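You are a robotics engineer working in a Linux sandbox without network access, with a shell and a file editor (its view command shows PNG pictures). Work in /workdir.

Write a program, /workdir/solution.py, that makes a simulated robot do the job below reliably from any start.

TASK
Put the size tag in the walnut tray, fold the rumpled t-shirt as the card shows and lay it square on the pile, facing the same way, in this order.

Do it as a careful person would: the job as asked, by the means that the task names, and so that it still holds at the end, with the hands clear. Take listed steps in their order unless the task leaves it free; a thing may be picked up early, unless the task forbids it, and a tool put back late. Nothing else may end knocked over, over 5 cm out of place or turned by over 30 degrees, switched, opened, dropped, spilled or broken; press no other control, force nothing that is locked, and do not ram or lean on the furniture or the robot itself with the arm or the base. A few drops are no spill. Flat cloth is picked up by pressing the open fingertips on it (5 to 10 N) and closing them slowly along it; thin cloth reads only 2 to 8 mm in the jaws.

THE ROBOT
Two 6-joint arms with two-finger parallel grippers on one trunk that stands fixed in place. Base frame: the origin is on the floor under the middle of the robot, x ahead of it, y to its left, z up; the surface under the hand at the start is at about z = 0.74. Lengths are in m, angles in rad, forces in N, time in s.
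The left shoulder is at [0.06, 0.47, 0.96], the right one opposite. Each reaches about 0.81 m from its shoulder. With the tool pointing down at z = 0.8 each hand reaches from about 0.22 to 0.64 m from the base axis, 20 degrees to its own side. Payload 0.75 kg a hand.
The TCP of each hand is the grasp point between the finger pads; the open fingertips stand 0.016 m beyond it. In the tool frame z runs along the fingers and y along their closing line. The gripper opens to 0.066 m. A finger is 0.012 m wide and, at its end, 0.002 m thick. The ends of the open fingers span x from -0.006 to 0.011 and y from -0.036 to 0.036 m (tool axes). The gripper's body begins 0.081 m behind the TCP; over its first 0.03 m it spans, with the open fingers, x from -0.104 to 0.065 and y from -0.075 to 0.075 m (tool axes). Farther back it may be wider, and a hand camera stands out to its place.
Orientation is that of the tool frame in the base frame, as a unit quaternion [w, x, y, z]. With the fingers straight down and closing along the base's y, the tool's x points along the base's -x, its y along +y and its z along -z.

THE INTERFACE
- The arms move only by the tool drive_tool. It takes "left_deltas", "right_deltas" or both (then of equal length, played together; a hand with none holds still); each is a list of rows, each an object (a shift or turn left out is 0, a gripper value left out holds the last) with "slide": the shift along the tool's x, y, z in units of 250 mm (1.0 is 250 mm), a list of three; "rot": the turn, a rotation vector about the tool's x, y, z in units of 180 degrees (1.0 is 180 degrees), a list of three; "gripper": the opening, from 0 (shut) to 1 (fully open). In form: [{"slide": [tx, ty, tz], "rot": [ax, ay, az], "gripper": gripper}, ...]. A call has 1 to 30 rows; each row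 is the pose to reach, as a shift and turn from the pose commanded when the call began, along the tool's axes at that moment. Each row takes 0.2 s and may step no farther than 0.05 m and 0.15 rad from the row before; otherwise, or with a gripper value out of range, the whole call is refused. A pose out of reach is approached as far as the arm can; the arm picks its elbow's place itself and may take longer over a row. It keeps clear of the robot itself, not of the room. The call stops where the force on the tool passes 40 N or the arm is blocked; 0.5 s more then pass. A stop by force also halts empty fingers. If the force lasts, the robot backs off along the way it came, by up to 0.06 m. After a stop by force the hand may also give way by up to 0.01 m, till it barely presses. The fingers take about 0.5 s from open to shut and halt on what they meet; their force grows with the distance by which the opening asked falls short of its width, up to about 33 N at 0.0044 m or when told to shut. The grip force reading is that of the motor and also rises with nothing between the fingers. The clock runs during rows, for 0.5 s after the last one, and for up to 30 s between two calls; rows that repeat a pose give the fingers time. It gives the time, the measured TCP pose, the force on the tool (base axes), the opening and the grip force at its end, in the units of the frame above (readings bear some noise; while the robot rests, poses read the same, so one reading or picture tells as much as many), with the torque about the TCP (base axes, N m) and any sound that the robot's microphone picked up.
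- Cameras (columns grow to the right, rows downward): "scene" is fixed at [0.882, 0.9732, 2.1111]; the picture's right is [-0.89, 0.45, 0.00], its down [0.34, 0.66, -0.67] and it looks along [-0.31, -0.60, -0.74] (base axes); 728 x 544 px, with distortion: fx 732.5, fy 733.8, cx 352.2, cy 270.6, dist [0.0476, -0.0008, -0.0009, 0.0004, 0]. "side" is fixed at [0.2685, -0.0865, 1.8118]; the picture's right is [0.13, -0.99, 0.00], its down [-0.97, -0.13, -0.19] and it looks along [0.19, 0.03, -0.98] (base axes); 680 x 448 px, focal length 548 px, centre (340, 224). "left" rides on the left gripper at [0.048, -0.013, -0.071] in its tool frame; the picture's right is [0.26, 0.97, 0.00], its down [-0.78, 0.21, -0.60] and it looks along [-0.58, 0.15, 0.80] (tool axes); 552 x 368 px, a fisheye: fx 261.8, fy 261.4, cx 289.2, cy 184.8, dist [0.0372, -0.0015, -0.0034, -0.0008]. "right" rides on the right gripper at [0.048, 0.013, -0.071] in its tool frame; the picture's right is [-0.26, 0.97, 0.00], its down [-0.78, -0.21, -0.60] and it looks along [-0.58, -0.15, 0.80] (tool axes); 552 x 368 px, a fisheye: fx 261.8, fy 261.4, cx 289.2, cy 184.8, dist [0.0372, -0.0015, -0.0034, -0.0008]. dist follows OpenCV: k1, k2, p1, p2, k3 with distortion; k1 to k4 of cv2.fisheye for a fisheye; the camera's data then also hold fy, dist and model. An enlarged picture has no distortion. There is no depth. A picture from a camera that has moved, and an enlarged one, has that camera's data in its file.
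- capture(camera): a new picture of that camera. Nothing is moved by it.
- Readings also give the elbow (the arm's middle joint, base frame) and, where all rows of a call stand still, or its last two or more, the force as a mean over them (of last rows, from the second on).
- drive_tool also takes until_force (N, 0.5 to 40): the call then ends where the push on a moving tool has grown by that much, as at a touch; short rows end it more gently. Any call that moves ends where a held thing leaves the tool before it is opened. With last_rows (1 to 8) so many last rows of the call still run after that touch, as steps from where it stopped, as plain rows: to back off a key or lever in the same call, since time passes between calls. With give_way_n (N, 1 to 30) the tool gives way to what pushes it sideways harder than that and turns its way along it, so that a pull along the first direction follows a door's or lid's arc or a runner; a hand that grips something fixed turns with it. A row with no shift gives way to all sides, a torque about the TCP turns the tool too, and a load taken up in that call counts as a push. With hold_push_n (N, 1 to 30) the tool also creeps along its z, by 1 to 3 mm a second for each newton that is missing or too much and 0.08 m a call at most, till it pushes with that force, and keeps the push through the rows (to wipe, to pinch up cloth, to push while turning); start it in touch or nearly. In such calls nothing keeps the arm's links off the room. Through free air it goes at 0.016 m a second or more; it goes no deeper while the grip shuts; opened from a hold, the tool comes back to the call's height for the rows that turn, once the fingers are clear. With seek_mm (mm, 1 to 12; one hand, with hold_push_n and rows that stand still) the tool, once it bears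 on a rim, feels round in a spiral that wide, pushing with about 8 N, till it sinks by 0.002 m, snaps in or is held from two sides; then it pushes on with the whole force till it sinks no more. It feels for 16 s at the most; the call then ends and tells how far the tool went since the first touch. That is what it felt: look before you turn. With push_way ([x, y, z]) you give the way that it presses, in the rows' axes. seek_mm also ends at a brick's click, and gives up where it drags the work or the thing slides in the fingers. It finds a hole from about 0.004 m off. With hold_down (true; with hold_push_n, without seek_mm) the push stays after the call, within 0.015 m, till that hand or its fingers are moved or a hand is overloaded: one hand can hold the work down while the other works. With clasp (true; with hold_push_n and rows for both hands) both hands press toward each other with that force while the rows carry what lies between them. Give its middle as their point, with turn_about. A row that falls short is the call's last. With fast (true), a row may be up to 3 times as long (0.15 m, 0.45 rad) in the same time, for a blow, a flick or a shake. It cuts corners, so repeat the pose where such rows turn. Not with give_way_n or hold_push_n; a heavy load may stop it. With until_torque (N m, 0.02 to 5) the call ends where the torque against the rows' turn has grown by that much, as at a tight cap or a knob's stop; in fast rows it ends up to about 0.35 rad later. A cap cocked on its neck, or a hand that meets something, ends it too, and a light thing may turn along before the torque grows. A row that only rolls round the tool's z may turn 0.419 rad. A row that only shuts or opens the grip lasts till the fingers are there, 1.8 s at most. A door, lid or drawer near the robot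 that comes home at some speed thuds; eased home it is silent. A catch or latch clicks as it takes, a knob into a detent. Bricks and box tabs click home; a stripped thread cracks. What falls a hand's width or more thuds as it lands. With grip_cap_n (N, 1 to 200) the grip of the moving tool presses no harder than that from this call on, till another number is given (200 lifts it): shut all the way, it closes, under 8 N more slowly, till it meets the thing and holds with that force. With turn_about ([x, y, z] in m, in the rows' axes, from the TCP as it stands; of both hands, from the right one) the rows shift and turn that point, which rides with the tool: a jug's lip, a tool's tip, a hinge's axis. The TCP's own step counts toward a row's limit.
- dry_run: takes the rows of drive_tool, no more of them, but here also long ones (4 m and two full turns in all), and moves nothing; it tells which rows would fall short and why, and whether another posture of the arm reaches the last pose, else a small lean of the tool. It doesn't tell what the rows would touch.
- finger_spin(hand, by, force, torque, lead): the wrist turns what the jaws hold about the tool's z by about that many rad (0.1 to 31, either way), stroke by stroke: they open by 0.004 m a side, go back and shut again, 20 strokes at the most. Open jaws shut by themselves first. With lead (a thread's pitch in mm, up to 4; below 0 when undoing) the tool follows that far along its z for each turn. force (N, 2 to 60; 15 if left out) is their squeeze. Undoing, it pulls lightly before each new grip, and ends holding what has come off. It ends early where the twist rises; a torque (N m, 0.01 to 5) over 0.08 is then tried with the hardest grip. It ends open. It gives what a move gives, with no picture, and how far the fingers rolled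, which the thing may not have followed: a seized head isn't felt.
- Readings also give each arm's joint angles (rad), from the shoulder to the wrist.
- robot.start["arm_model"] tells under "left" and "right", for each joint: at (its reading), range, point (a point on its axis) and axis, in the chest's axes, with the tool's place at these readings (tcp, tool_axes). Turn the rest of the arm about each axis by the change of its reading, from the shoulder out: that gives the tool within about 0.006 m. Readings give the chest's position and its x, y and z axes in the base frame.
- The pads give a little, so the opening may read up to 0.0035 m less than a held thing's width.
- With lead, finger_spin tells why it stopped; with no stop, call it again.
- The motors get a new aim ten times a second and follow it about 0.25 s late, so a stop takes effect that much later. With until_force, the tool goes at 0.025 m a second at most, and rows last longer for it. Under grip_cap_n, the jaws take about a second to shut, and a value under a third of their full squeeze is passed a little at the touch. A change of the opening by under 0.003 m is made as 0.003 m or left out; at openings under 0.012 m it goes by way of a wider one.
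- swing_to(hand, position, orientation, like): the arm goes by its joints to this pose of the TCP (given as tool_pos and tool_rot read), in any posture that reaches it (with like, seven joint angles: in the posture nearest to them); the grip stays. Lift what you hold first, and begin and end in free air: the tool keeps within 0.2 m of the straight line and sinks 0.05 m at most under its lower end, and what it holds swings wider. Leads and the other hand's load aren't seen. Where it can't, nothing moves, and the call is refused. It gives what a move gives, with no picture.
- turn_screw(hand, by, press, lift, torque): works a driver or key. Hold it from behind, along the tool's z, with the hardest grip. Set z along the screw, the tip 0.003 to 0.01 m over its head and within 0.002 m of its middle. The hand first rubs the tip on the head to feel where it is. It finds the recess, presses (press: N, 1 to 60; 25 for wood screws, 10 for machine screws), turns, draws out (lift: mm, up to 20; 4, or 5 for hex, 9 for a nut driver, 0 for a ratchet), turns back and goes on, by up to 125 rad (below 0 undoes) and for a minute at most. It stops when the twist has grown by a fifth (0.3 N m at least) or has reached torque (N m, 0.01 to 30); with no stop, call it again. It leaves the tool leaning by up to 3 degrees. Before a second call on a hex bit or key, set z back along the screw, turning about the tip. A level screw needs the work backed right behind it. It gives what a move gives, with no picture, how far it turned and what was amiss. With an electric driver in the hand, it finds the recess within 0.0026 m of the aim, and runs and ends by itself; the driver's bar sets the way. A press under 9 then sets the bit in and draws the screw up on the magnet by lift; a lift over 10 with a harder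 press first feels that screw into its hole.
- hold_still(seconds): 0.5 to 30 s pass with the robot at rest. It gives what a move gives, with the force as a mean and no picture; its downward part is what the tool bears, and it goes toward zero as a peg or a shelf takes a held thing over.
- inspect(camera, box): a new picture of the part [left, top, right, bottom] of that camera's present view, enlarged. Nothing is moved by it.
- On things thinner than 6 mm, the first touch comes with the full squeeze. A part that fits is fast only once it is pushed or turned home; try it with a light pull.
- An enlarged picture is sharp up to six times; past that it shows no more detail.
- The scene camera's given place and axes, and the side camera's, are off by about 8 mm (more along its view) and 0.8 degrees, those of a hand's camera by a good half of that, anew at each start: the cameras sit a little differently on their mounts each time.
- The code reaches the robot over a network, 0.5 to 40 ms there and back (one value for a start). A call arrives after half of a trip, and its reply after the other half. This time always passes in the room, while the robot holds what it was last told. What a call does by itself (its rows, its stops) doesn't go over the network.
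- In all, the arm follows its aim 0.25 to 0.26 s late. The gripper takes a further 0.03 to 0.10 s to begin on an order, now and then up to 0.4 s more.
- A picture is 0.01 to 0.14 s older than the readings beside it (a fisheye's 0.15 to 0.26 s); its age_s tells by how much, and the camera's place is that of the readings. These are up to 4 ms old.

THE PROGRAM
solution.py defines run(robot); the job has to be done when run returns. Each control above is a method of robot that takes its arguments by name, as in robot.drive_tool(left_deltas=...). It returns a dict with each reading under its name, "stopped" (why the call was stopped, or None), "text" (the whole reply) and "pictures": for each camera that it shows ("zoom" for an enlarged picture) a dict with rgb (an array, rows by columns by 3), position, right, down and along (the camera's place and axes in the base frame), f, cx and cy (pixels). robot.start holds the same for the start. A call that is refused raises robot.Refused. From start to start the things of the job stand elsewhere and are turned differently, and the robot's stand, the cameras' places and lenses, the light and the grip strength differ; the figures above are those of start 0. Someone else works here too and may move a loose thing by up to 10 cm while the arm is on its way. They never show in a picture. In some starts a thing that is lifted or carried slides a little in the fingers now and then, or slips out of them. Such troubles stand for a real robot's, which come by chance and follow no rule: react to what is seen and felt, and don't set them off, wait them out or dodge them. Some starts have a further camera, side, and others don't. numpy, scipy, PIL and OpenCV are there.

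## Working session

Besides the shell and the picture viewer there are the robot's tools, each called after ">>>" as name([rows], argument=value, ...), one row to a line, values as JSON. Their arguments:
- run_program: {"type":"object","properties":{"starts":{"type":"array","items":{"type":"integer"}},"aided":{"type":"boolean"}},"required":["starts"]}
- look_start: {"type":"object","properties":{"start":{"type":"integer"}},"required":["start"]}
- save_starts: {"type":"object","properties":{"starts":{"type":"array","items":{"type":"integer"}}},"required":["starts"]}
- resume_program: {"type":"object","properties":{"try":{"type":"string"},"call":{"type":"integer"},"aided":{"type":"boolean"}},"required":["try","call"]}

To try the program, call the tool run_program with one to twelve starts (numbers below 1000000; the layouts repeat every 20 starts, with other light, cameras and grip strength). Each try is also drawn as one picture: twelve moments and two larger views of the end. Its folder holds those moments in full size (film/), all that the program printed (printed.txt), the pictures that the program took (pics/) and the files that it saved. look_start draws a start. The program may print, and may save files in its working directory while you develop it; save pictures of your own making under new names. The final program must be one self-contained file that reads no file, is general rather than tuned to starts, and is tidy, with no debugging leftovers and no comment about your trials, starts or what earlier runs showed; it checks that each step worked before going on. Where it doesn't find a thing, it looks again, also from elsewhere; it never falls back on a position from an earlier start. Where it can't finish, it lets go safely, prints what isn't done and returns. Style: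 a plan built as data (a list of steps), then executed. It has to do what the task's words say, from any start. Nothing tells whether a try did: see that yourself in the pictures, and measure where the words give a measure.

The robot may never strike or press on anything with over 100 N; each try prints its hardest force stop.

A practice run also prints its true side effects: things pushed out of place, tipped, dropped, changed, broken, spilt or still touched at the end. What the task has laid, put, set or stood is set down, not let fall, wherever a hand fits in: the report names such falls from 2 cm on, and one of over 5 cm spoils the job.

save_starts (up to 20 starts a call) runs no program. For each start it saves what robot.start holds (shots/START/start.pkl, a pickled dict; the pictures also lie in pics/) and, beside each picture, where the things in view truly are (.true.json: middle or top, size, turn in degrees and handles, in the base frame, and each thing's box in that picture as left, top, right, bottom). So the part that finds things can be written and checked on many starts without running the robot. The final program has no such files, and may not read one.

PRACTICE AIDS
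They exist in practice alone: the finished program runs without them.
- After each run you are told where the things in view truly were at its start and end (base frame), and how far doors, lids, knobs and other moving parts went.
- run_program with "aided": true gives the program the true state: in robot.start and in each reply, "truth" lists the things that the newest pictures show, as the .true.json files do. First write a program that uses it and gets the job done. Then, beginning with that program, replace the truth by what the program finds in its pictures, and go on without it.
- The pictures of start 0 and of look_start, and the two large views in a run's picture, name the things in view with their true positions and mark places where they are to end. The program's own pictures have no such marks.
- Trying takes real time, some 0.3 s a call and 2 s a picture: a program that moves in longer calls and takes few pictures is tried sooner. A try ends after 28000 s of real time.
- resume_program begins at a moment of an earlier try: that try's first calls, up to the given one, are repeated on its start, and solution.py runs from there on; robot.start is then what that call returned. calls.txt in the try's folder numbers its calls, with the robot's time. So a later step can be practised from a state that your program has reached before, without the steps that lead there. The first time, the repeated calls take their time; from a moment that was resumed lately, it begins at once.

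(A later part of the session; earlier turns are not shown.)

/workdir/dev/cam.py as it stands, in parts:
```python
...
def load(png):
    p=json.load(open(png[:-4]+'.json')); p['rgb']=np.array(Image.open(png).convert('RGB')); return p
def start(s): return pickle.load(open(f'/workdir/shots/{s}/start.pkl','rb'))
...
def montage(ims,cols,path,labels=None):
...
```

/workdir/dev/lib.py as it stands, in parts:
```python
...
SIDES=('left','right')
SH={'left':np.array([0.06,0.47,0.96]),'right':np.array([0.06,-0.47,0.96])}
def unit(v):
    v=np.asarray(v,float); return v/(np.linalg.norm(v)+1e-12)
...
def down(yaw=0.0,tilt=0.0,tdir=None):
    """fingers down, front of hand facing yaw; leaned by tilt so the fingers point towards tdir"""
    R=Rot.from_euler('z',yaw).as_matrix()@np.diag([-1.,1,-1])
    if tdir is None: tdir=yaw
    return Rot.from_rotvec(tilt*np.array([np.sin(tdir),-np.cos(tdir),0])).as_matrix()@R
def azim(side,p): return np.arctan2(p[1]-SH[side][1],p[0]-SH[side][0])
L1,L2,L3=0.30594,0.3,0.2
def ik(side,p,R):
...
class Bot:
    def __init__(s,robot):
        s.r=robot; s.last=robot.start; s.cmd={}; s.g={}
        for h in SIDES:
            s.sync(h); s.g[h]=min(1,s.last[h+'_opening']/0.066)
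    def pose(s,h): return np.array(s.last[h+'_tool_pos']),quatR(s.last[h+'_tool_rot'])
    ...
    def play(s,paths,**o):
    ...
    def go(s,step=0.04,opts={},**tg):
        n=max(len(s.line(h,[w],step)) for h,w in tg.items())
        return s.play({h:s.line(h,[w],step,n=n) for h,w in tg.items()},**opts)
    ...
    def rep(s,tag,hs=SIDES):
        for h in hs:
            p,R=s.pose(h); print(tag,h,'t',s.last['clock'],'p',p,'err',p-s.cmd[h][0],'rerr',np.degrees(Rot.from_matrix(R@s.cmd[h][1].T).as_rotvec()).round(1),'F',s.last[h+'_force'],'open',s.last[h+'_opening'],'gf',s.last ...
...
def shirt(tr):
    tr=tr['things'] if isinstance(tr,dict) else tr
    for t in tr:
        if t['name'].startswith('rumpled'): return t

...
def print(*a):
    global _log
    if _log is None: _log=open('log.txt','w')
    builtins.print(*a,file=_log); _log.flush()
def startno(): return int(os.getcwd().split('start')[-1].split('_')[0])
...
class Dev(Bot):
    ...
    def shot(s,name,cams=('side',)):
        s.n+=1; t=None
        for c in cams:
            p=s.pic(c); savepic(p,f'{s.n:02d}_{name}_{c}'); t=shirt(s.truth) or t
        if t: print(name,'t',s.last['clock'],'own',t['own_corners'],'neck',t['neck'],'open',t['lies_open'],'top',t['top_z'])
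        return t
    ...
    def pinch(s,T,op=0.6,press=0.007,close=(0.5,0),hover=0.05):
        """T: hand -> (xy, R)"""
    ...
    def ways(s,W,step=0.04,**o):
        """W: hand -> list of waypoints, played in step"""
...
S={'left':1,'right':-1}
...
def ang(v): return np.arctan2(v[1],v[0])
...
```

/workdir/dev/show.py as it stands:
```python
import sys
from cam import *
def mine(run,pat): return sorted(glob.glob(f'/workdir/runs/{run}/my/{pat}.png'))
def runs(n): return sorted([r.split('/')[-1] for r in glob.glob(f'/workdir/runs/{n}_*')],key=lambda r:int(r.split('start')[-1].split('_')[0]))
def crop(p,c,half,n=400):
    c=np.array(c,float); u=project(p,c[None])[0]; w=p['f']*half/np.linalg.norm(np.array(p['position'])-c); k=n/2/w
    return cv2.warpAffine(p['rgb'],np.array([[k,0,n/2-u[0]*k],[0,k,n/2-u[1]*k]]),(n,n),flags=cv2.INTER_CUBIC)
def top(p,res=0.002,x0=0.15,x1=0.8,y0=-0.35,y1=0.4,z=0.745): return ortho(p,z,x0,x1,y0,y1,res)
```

View /workdir/v/a.png

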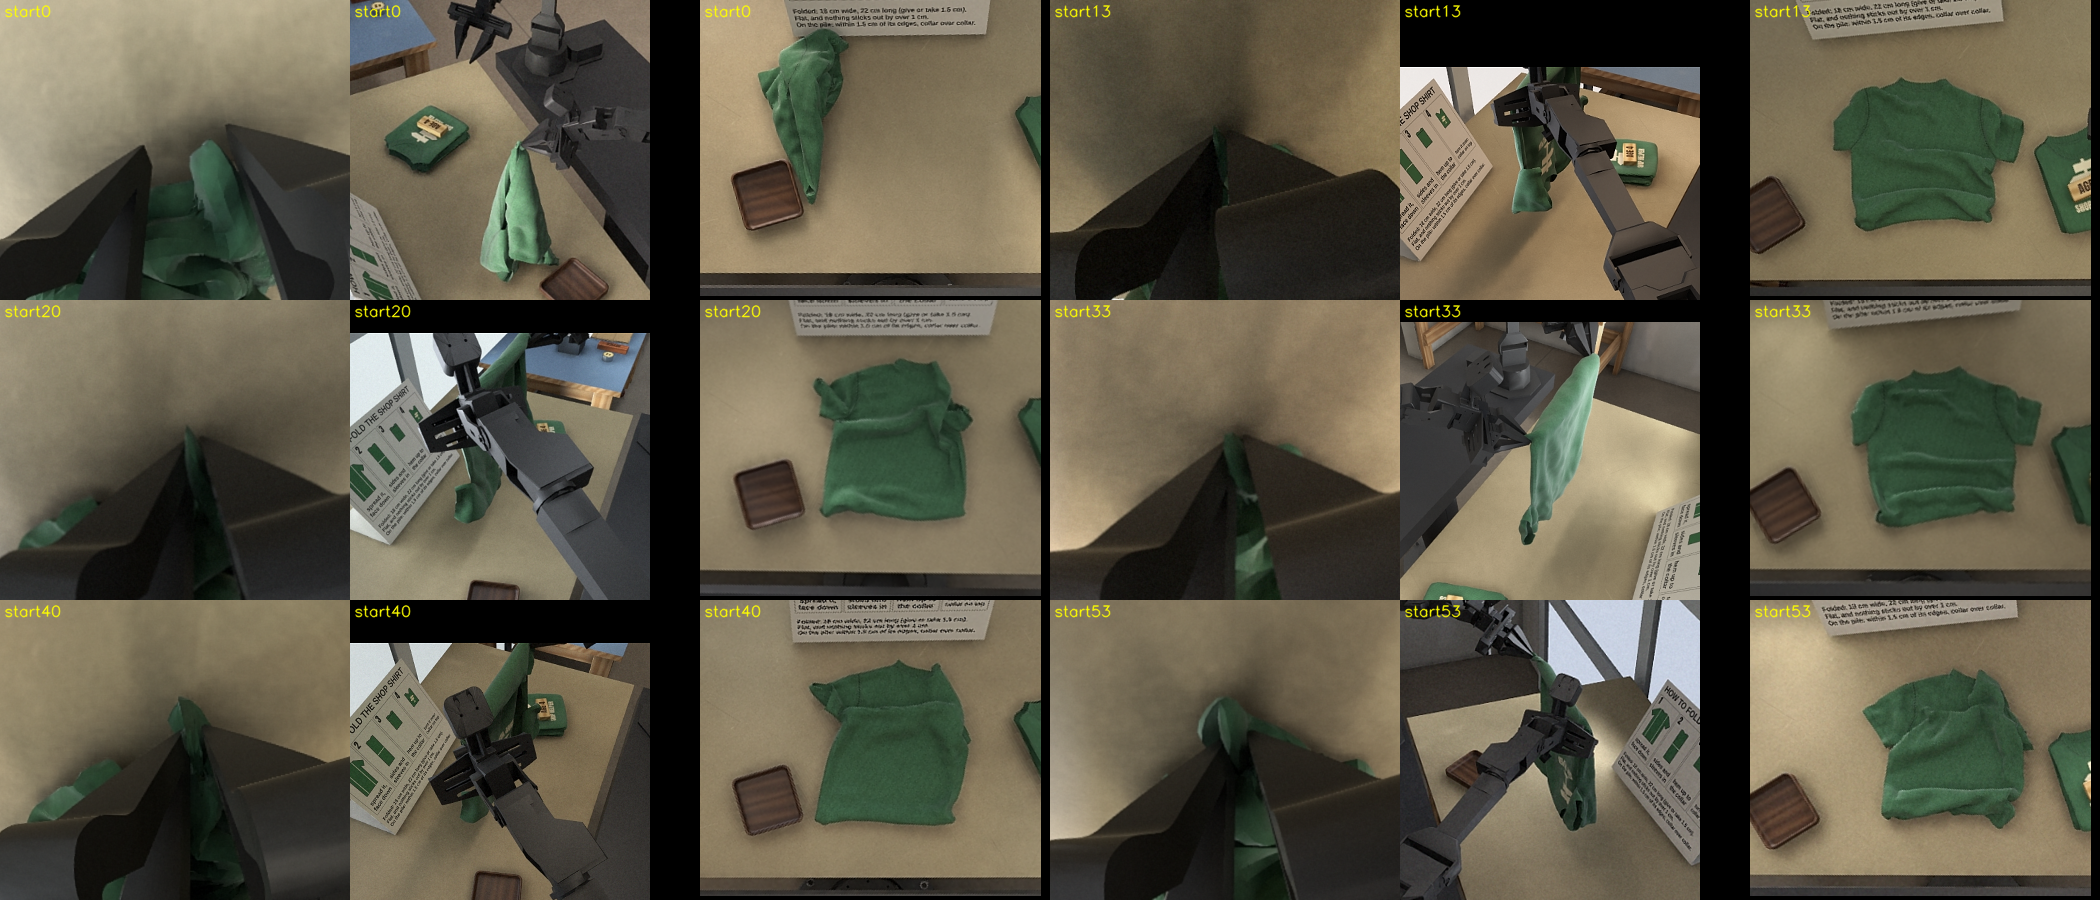

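```bash
cd /workdir/dev; cat >> lib.py <<'EOF'
def okay(h,p,R):
    q=ik(h,p,R)
    return q is not None and q[1]<1.19 and np.linalg.norm(np.asarray(p)-R[:,2]*L3-SH[h])<0.598 and 0.25<q[4]<2.1 and abs(q[3])<2.0 and abs(q[5])<2.95
def carry(h,p,yaw,pref=0.0,hi=1.5):
    a=azim(h,p)
    for t in sorted(np.arange(-0.3,hi,0.02),key=lambda t:abs(t-pref)):
        R=down(yaw,t,a)
        if okay(h,p,R): return R
    print('no carry pose',h,p); return down(yaw,min(hi,1.2),a)
def level(h,p,yaw,pref=0.1):
    a=azim(h,p); yaw=a+((yaw-a+np.pi/2)%np.pi-np.pi/2)
    for k in range(16):
        y=yaw+np.sign(a-yaw)*min(0.1*k,abs(a-yaw))
        for t in sorted(np.arange(-0.3,0.86,0.02),key=lambda t:abs(t-pref)):
            R=down(y,t)
            if okay(h,p,R): return R,y
    print('no level pose',h,p); return down(a,0.85),a
def V(*a): return np.array(a,float)
class Dev2(Dev):
    yaw={'left':0,'right':0}
    def fly(s,W,step=0.04,pref=0.1,**o):
        """W: hand -> list of (p, yaw or None, grip or None)"""
        paths={h:[] for h in W}; cur={h:(s.cmd[h][0],s.yaw[h]) for h in W}; Rs={h:s.cmd[h][1] for h in W}
        for k in range(len(next(iter(W.values())))):
            tg={h:(V(*W[h][k][0]),cur[h][1] if len(W[h][k])<2 or W[h][k][1] is None else W[h][k][1]) for h in W}
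            n=max(1,*[int(np.ceil(max(np.linalg.norm(tg[h][0]-cur[h][0])/step,abs(tg[h][1]-cur[h][1])/0.12))) for h in W])
            for i in range(1,n+1):
                row={}
                for h in W:
                    p=cur[h][0]+(tg[h][0]-cur[h][0])*i/n; y=cur[h][1]+(tg[h][1]-cur[h][1])*i/n
                    row[h]=(p,carry(h,p,y,pref))
                m=max(1,*[int(np.ceil(np.linalg.norm(Rot.from_matrix(Rs[h].T@row[h][1]).as_rotvec())/0.145)) for h in W])
                for h in W:
                    p0=paths[h][-1][0] if paths[h] else s.cmd[h][0]; rv=Rot.from_matrix(Rs[h].T@row[h][1]).as_rotvec()
                    paths[h]+=[(p0+(row[h][0]-p0)*j/m,Rs[h]@Rot.from_rotvec(rv*j/m).as_matrix(),W[h][k][2] if len(W[h][k])>2 else None) for j in range(1,m+1)]
                    Rs[h]=row[h][1]
            cur=tg
        for h in W: s.yaw[h]=cur[h][1]
        return s.play(paths,**o)
    def take(s,G,op=0.6,press=0.005,pref=0.1):
        """G: hand -> (xy, yaw)"""
        T={}
        for h,(xy,yaw) in G.items():
            R,y=level(h,V(xy[0],xy[1],0.75),yaw,pref); T[h]=(xy,R); s.yaw[h]=y
        if max(np.linalg.norm(s.cmd[h][0][:2]-T[h][0][:2]) for h in T)>0.05: s.go(**{h:(V(*T[h][0][:2],0.86),T[h][1],op) for h in T})
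        P=s.pinch(T,op=op,press=press,close=(0,))
        for h in T:
            if s.last[h+'_opening']>0.015: s.play({h:[(*s.cmd[h],0)]}); s.rep('again',[h])
        return P
    def drop(s,hs,op=0.45,away=None):
        s.play({h:[(*s.cmd[h],op)] for h in hs})
        s.ways({h:[(s.cmd[h][0]-s.cmd[h][1][:,2]*0.035+(away[h] if away else 0),None),(s.cmd[h][0]-s.cmd[h][1][:,2]*0.035+[0,0,0.07]+(away[h] if away else 0),None)] for h in hs})
    def park(s,hs=SIDES): s.fly({h:[([0.24,S[h]*0.36,1.0],-0.3*S[h],1)] for h in hs},step=0.048)
def lay2(b,P,xh,y0,w,fling=False):
    b.fly({h:[([*P[h][:2],0.85],),([0.42,y0+S[h]*w*0.9,1.0],-0.8*S[h]),([0.45,y0+S[h]*w,1.22],),([xh+0.37,y0+S[h]*w,1.21],),([xh+0.37,y0+S[h]*w,1.14],),([xh+0.28,y0+S[h]*w,1.0],),([xh+0.12,y0+S[h]*w,0.82],),([xh+0.06,y0+S[h]*w,0.775],),([xh,y0+S[h]*w,0.758],)] for h in SIDES},pref=0.4,step=0.048); b.rep('laid')
    b.drop(SIDES,away={h:V(-0.01,0.01*S[h],0) for h in SIDES})
def pass1(b,t,xh=0.27):
    oc=np.array(t['own_corners']); c=np.array(t['centre'])
    u=unit((oc[1]-oc[0])*[1,1,0]); v=np.array([-u[1],u[0],0])
    PR=oc[0]-0.0351*u-0.0123*v+0.014*u; PL=oc[1]+0.012*unit((c-oc[1])*[1,1,0])
    P=b.take({'left':(PL,ang(c-oc[1])),'right':(PR,ang(u))})
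    lay2(b,P,xh,0,0.155); b.park()
    return b.shot('pass1')
def pass2(b,t,xh=0.25,w=0.15):
    oc=np.array(t['own_corners']); u=unit((oc[1]-oc[0])*[1,1,0]); f=V(u[1],-u[0],0)
    d={'left':unit(f-u),'right':unit(f+u)}
    P=b.take({h:(oc[1 if h=='left' else 0]+0.017*d[h],ang(d[h])) for h in SIDES})
    lay2(b,P,xh,0,w); b.park()
    return b.shot('pass2')
EOF
cat > ../solution.py <<'EOF'
import sys; sys.path.insert(0,'/workdir/dev')
from lib import *
def run(robot):
    b=Dev2(robot); T0=time.time(); K=startno()
    t=pass1(b,shirt(robot.start['truth']))
    t=pass2(b,t,w=[0.145,0.155][K//20%2])
    print('end',time.time()-T0)
EOF
```

```text
(no output)
```

>>> run_program(starts=[0,20,13,33,2,22], aided=true)

```text
start 0: the program ran to its end; ended at 40 s after 20 calls; force stops 0; side effects: none; picture: runs/008_start0/film.png
truly, at the start (base frame, m): size tag middle [0.476, -0.416, 0.791], turned -61.0 degrees; walnut tray top [0.371, 0.249, 0.745], turned -74.0 degrees; rumpled green t-shirt middle [0.363, 0.039, 0.773], its own corners (two of the hem, then the upper outer ends) [[0.317, -0.043, 0.742], [0.282, 0.13, 0.745], [0.353, 0.107, 0.741], [0.368, 0.018, 0.741]], the middle of its top edge [0.375, 0.106, 0.742], 18% lying open; folded green t-shirt middle [0.501, -0.411, 0.771], turned -66.0 degrees; folded green t-shirt middle [0.508, -0.404, 0.75], turned -68.0 degrees; walnut tray middle [0.371, 0.249, 0.751], turned -74.0 degrees
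truly, at the end (base frame, m): size tag middle [0.476, -0.416, 0.791], turned -61.0 degrees; walnut tray top [0.371, 0.249, 0.745], turned -74.0 degrees; rumpled green t-shirt middle [0.417, -0.043, 0.748], its own corners (two of the hem, then the upper outer ends) [[0.239, -0.155, 0.742], [0.25, 0.13, 0.743], [0.565, 0.167, 0.749], [0.493, -0.214, 0.773]], the middle of its top edge [0.603, -0.078, 0.742], 77% lying open; walnut tray middle [0.371, 0.249, 0.751], turned -74.0 degrees; folded green t-shirt middle [0.501, -0.411, 0.771], turned -66.0 degrees; folded green t-shirt middle [0.508, -0.404, 0.75], turned -68.0 degrees

start 20: the program ran to its end; ended at 45 s after 20 calls; force stops 0; side effects: none; picture: runs/008_start20/film.png
truly, at the start (base frame, m): size tag middle [0.476, -0.416, 0.791], turned -61.0 degrees; walnut tray top [0.371, 0.249, 0.745], turned -74.0 degrees; rumpled green t-shirt middle [0.363, 0.039, 0.773], its own corners (two of the hem, then the upper outer ends) [[0.317, -0.043, 0.742], [0.282, 0.13, 0.745], [0.353, 0.107, 0.741], [0.368, 0.018, 0.741]], the middle of its top edge [0.375, 0.106, 0.742], 18% lying open; walnut tray middle [0.371, 0.249, 0.751], turned -74.0 degrees; folded green t-shirt middle [0.501, -0.411, 0.771], turned -66.0 degrees; folded green t-shirt middle [0.508, -0.404, 0.75], turned -68.0 degrees
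truly, at the end (base frame, m): size tag middle [0.476, -0.416, 0.791], turned -61.0 degrees; walnut tray top [0.371, 0.249, 0.745], turned -74.0 degrees; rumpled green t-shirt middle [0.412, -0.028, 0.745], its own corners (two of the hem, then the upper outer ends) [[0.248, -0.124, 0.742], [0.229, 0.163, 0.745], [0.536, 0.163, 0.747], [0.491, -0.263, 0.751]], the middle of its top edge [0.602, -0.061, 0.742], 87% lying open; walnut tray middle [0.371, 0.249, 0.751], turned -74.0 degrees; folded green t-shirt middle [0.501, -0.411, 0.771], turned -66.0 degrees; folded green t-shirt middle [0.508, -0.404, 0.75], turned -68.0 degrees

start 13: the program ran to its end; ended at 49 s after 20 calls; force stops 0; side effects: none; picture: runs/008_start13/film.png
truly, at the start (base frame, m): size tag middle [0.394, -0.37, 0.791], turned -67.0 degrees; walnut tray top [0.341, 0.335, 0.745], turned -58.0 degrees; rumpled green t-shirt middle [0.482, 0.085, 0.773], its own corners (two of the hem, then the upper outer ends) [[0.461, -0.008, 0.742], [0.379, 0.149, 0.745], [0.454, 0.147, 0.741], [0.493, 0.066, 0.741]], the middle of its top edge [0.476, 0.152, 0.742], 18% lying open; folded green t-shirt middle [0.419, -0.367, 0.771], turned -72.0 degrees; walnut tray middle [0.341, 0.335, 0.751], turned -58.0 degrees; folded green t-shirt middle [0.428, -0.357, 0.75], turned -74.0 degrees
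truly, at the end (base frame, m): size tag middle [0.394, -0.37, 0.791], turned -67.0 degrees; walnut tray top [0.341, 0.335, 0.745], turned -58.0 degrees; rumpled green t-shirt middle [0.383, -0.015, 0.747], its own corners (two of the hem, then the upper outer ends) [[0.248, -0.154, 0.755], [0.244, 0.146, 0.742], [0.482, 0.135, 0.741], [0.453, -0.134, 0.741]], the middle of its top edge [0.571, -0.032, 0.742], 74% lying open; walnut tray middle [0.341, 0.335, 0.751], turned -58.0 degrees; folded green t-shirt middle [0.419, -0.367, 0.771], turned -72.0 degrees; folded green t-shirt middle [0.428, -0.357, 0.75], turned -74.0 degrees

start 33: the program ran to its end; ended at 45 s after 20 calls; force stops 0; side effects: none; picture: runs/008_start33/film.png
truly, at the start (base frame, m): size tag middle [0.394, -0.37, 0.791], turned -67.0 degrees; walnut tray top [0.341, 0.335, 0.745], turned -58.0 degrees; rumpled green t-shirt middle [0.482, 0.085, 0.773], its own corners (two of the hem, then the upper outer ends) [[0.461, -0.008, 0.742], [0.379, 0.149, 0.745], [0.454, 0.147, 0.741], [0.493, 0.066, 0.741]], the middle of its top edge [0.476, 0.152, 0.742], 18% lying open; walnut tray middle [0.341, 0.335, 0.751], turned -58.0 degrees; folded green t-shirt middle [0.419, -0.367, 0.771], turned -72.0 degrees; folded green t-shirt middle [0.428, -0.357, 0.75], turned -74.0 degrees
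truly, at the end (base frame, m): size tag middle [0.394, -0.37, 0.791], turned -67.0 degrees; walnut tray top [0.341, 0.335, 0.745], turned -58.0 degrees; rumpled green t-shirt middle [0.393, -0.04, 0.747], its own corners (two of the hem, then the upper outer ends) [[0.238, -0.153, 0.749], [0.241, 0.126, 0.742], [0.544, 0.164, 0.747], [0.441, -0.123, 0.741]], the middle of its top edge [0.575, -0.095, 0.742], 72% lying open; walnut tray middle [0.341, 0.335, 0.751], turned -58.0 degrees; folded green t-shirt middle [0.419, -0.367, 0.771], turned -72.0 degrees; folded green t-shirt middle [0.428, -0.357, 0.75], turned -74.0 degrees

start 2: the program ran to its end; ended at 40 s after 20 calls; force stops 0; side effects: none; picture: runs/008_start2/film.png
truly, at the start (base frame, m): size tag middle [0.398, -0.316, 0.791], turned -54.0 degrees; walnut tray top [0.437, 0.401, 0.745], turned -106.0 degrees; rumpled green t-shirt middle [0.441, 0.088, 0.773], its own corners (two of the hem, then the upper outer ends) [[0.366, 0.03, 0.742], [0.401, 0.203, 0.745], [0.457, 0.155, 0.741], [0.437, 0.067, 0.741]], the middle of its top edge [0.477, 0.145, 0.742], 18% lying open; folded green t-shirt middle [0.421, -0.307, 0.771], turned -59.0 degrees; folded green t-shirt middle [0.427, -0.302, 0.75], turned -61.0 degrees; walnut tray middle [0.437, 0.401, 0.751], turned -106.0 degrees
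truly, at the end (base frame, m): size tag middle [0.398, -0.316, 0.791], turned -54.0 degrees; walnut tray top [0.437, 0.401, 0.745], turned -106.0 degrees; rumpled green t-shirt middle [0.407, -0.045, 0.749], its own corners (two of the hem, then the upper outer ends) [[0.266, -0.152, 0.742], [0.242, 0.115, 0.742], [0.557, 0.151, 0.746], [0.461, -0.141, 0.741]], the middle of its top edge [0.582, -0.089, 0.742], 68% lying open; folded green t-shirt middle [0.421, -0.307, 0.771], turned -59.0 degrees; folded green t-shirt middle [0.427, -0.302, 0.75], turned -61.0 degrees; walnut tray middle [0.437, 0.401, 0.751], turned -106.0 degrees

start 22: the program ran to its end; ended at 39 s after 20 calls; force stops 0; side effects: none; picture: runs/008_start22/film.png
truly, at the start (base frame, m): size tag middle [0.398, -0.316, 0.791], turned -54.0 degrees; walnut tray top [0.437, 0.401, 0.745], turned -106.0 degrees; rumpled green t-shirt middle [0.441, 0.088, 0.773], its own corners (two of the hem, then the upper outer ends) [[0.366, 0.03, 0.742], [0.401, 0.203, 0.745], [0.457, 0.155, 0.741], [0.437, 0.067, 0.741]], the middle of its top edge [0.477, 0.145, 0.742], 18% lying open; folded green t-shirt middle [0.421, -0.307, 0.771], turned -59.0 degrees; folded green t-shirt middle [0.427, -0.302, 0.75], turned -61.0 degrees; walnut tray middle [0.437, 0.401, 0.751], turned -106.0 degrees
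truly, at the end (base frame, m): size tag middle [0.398, -0.316, 0.791], turned -54.0 degrees; walnut tray top [0.437, 0.401, 0.745], turned -106.0 degrees; rumpled green t-shirt middle [0.41, -0.043, 0.748], its own corners (two of the hem, then the upper outer ends) [[0.263, -0.166, 0.742], [0.262, 0.102, 0.742], [0.532, 0.18, 0.748], [0.476, -0.182, 0.745]], the middle of its top edge [0.596, -0.07, 0.742], 75% lying open; folded green t-shirt middle [0.421, -0.307, 0.771], turned -59.0 degrees; folded green t-shirt middle [0.427, -0.302, 0.75], turned -61.0 degrees; walnut tray middle [0.437, 0.401, 0.751], turned -106.0 degrees
```

```bash
cd /workdir/dev; for k in 0 20 13 33 2 22; do echo $k;  grep -h -E "^pass2|note|stop|again|^no" ../runs/008_start$k/log.txt | cut -c1-170; done; cat > tops.py <<'EOF'
from show import *
n=sys.argv[1]; pats=sys.argv[2].split(','); cols=int(sys.argv[3]); res=float(sys.argv[4]) if len(sys.argv)>4 else 0.0018
ims=[];L=[]
for r in runs(n):
    for pat in pats:
        for f in mine(r,f'*{pat}_side'): ims.append(top(load(f),res,0.17,0.74,-0.3,0.3)); L.append(r[4:]+' '+f.split('/')[-1][:-9])
montage(ims,cols,'../v/a.png',L)
EOF
python3 tops.py 008 pass1,pass2 4
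```

```text
0
pass2 t 39.9 own [[0.239, -0.155, 0.742], [0.25, 0.13, 0.743], [0.565, 0.167, 0.749], [0.493, -0.214, 0.773]] neck [0.603, -0.078, 0.742] open 0.77 top 0.786
20
pass2 t 44.8 own [[0.248, -0.124, 0.742], [0.229, 0.163, 0.745], [0.536, 0.163, 0.747], [0.491, -0.263, 0.751]] neck [0.602, -0.061, 0.742] open 0.87 top 0.771
13
pass2 t 48.9 own [[0.248, -0.154, 0.755], [0.244, 0.146, 0.742], [0.482, 0.135, 0.741], [0.453, -0.134, 0.741]] neck [0.571, -0.032, 0.742] open 0.74 top 0.771
33
pass2 t 44.9 own [[0.238, -0.153, 0.749], [0.241, 0.126, 0.742], [0.544, 0.164, 0.747], [0.441, -0.123, 0.741]] neck [0.575, -0.095, 0.742] open 0.72 top 0.766
2
pass2 t 40.2 own [[0.266, -0.152, 0.742], [0.242, 0.115, 0.742], [0.557, 0.151, 0.746], [0.461, -0.141, 0.741]] neck [0.582, -0.089, 0.742] open 0.68 top 0.78
22
pass2 t 38.6 own [[0.263, -0.166, 0.742], [0.262, 0.102, 0.742], [0.532, 0.18, 0.748], [0.476, -0.182, 0.745]] neck [0.596, -0.07, 0.742] open 0.75 top 0.786
```

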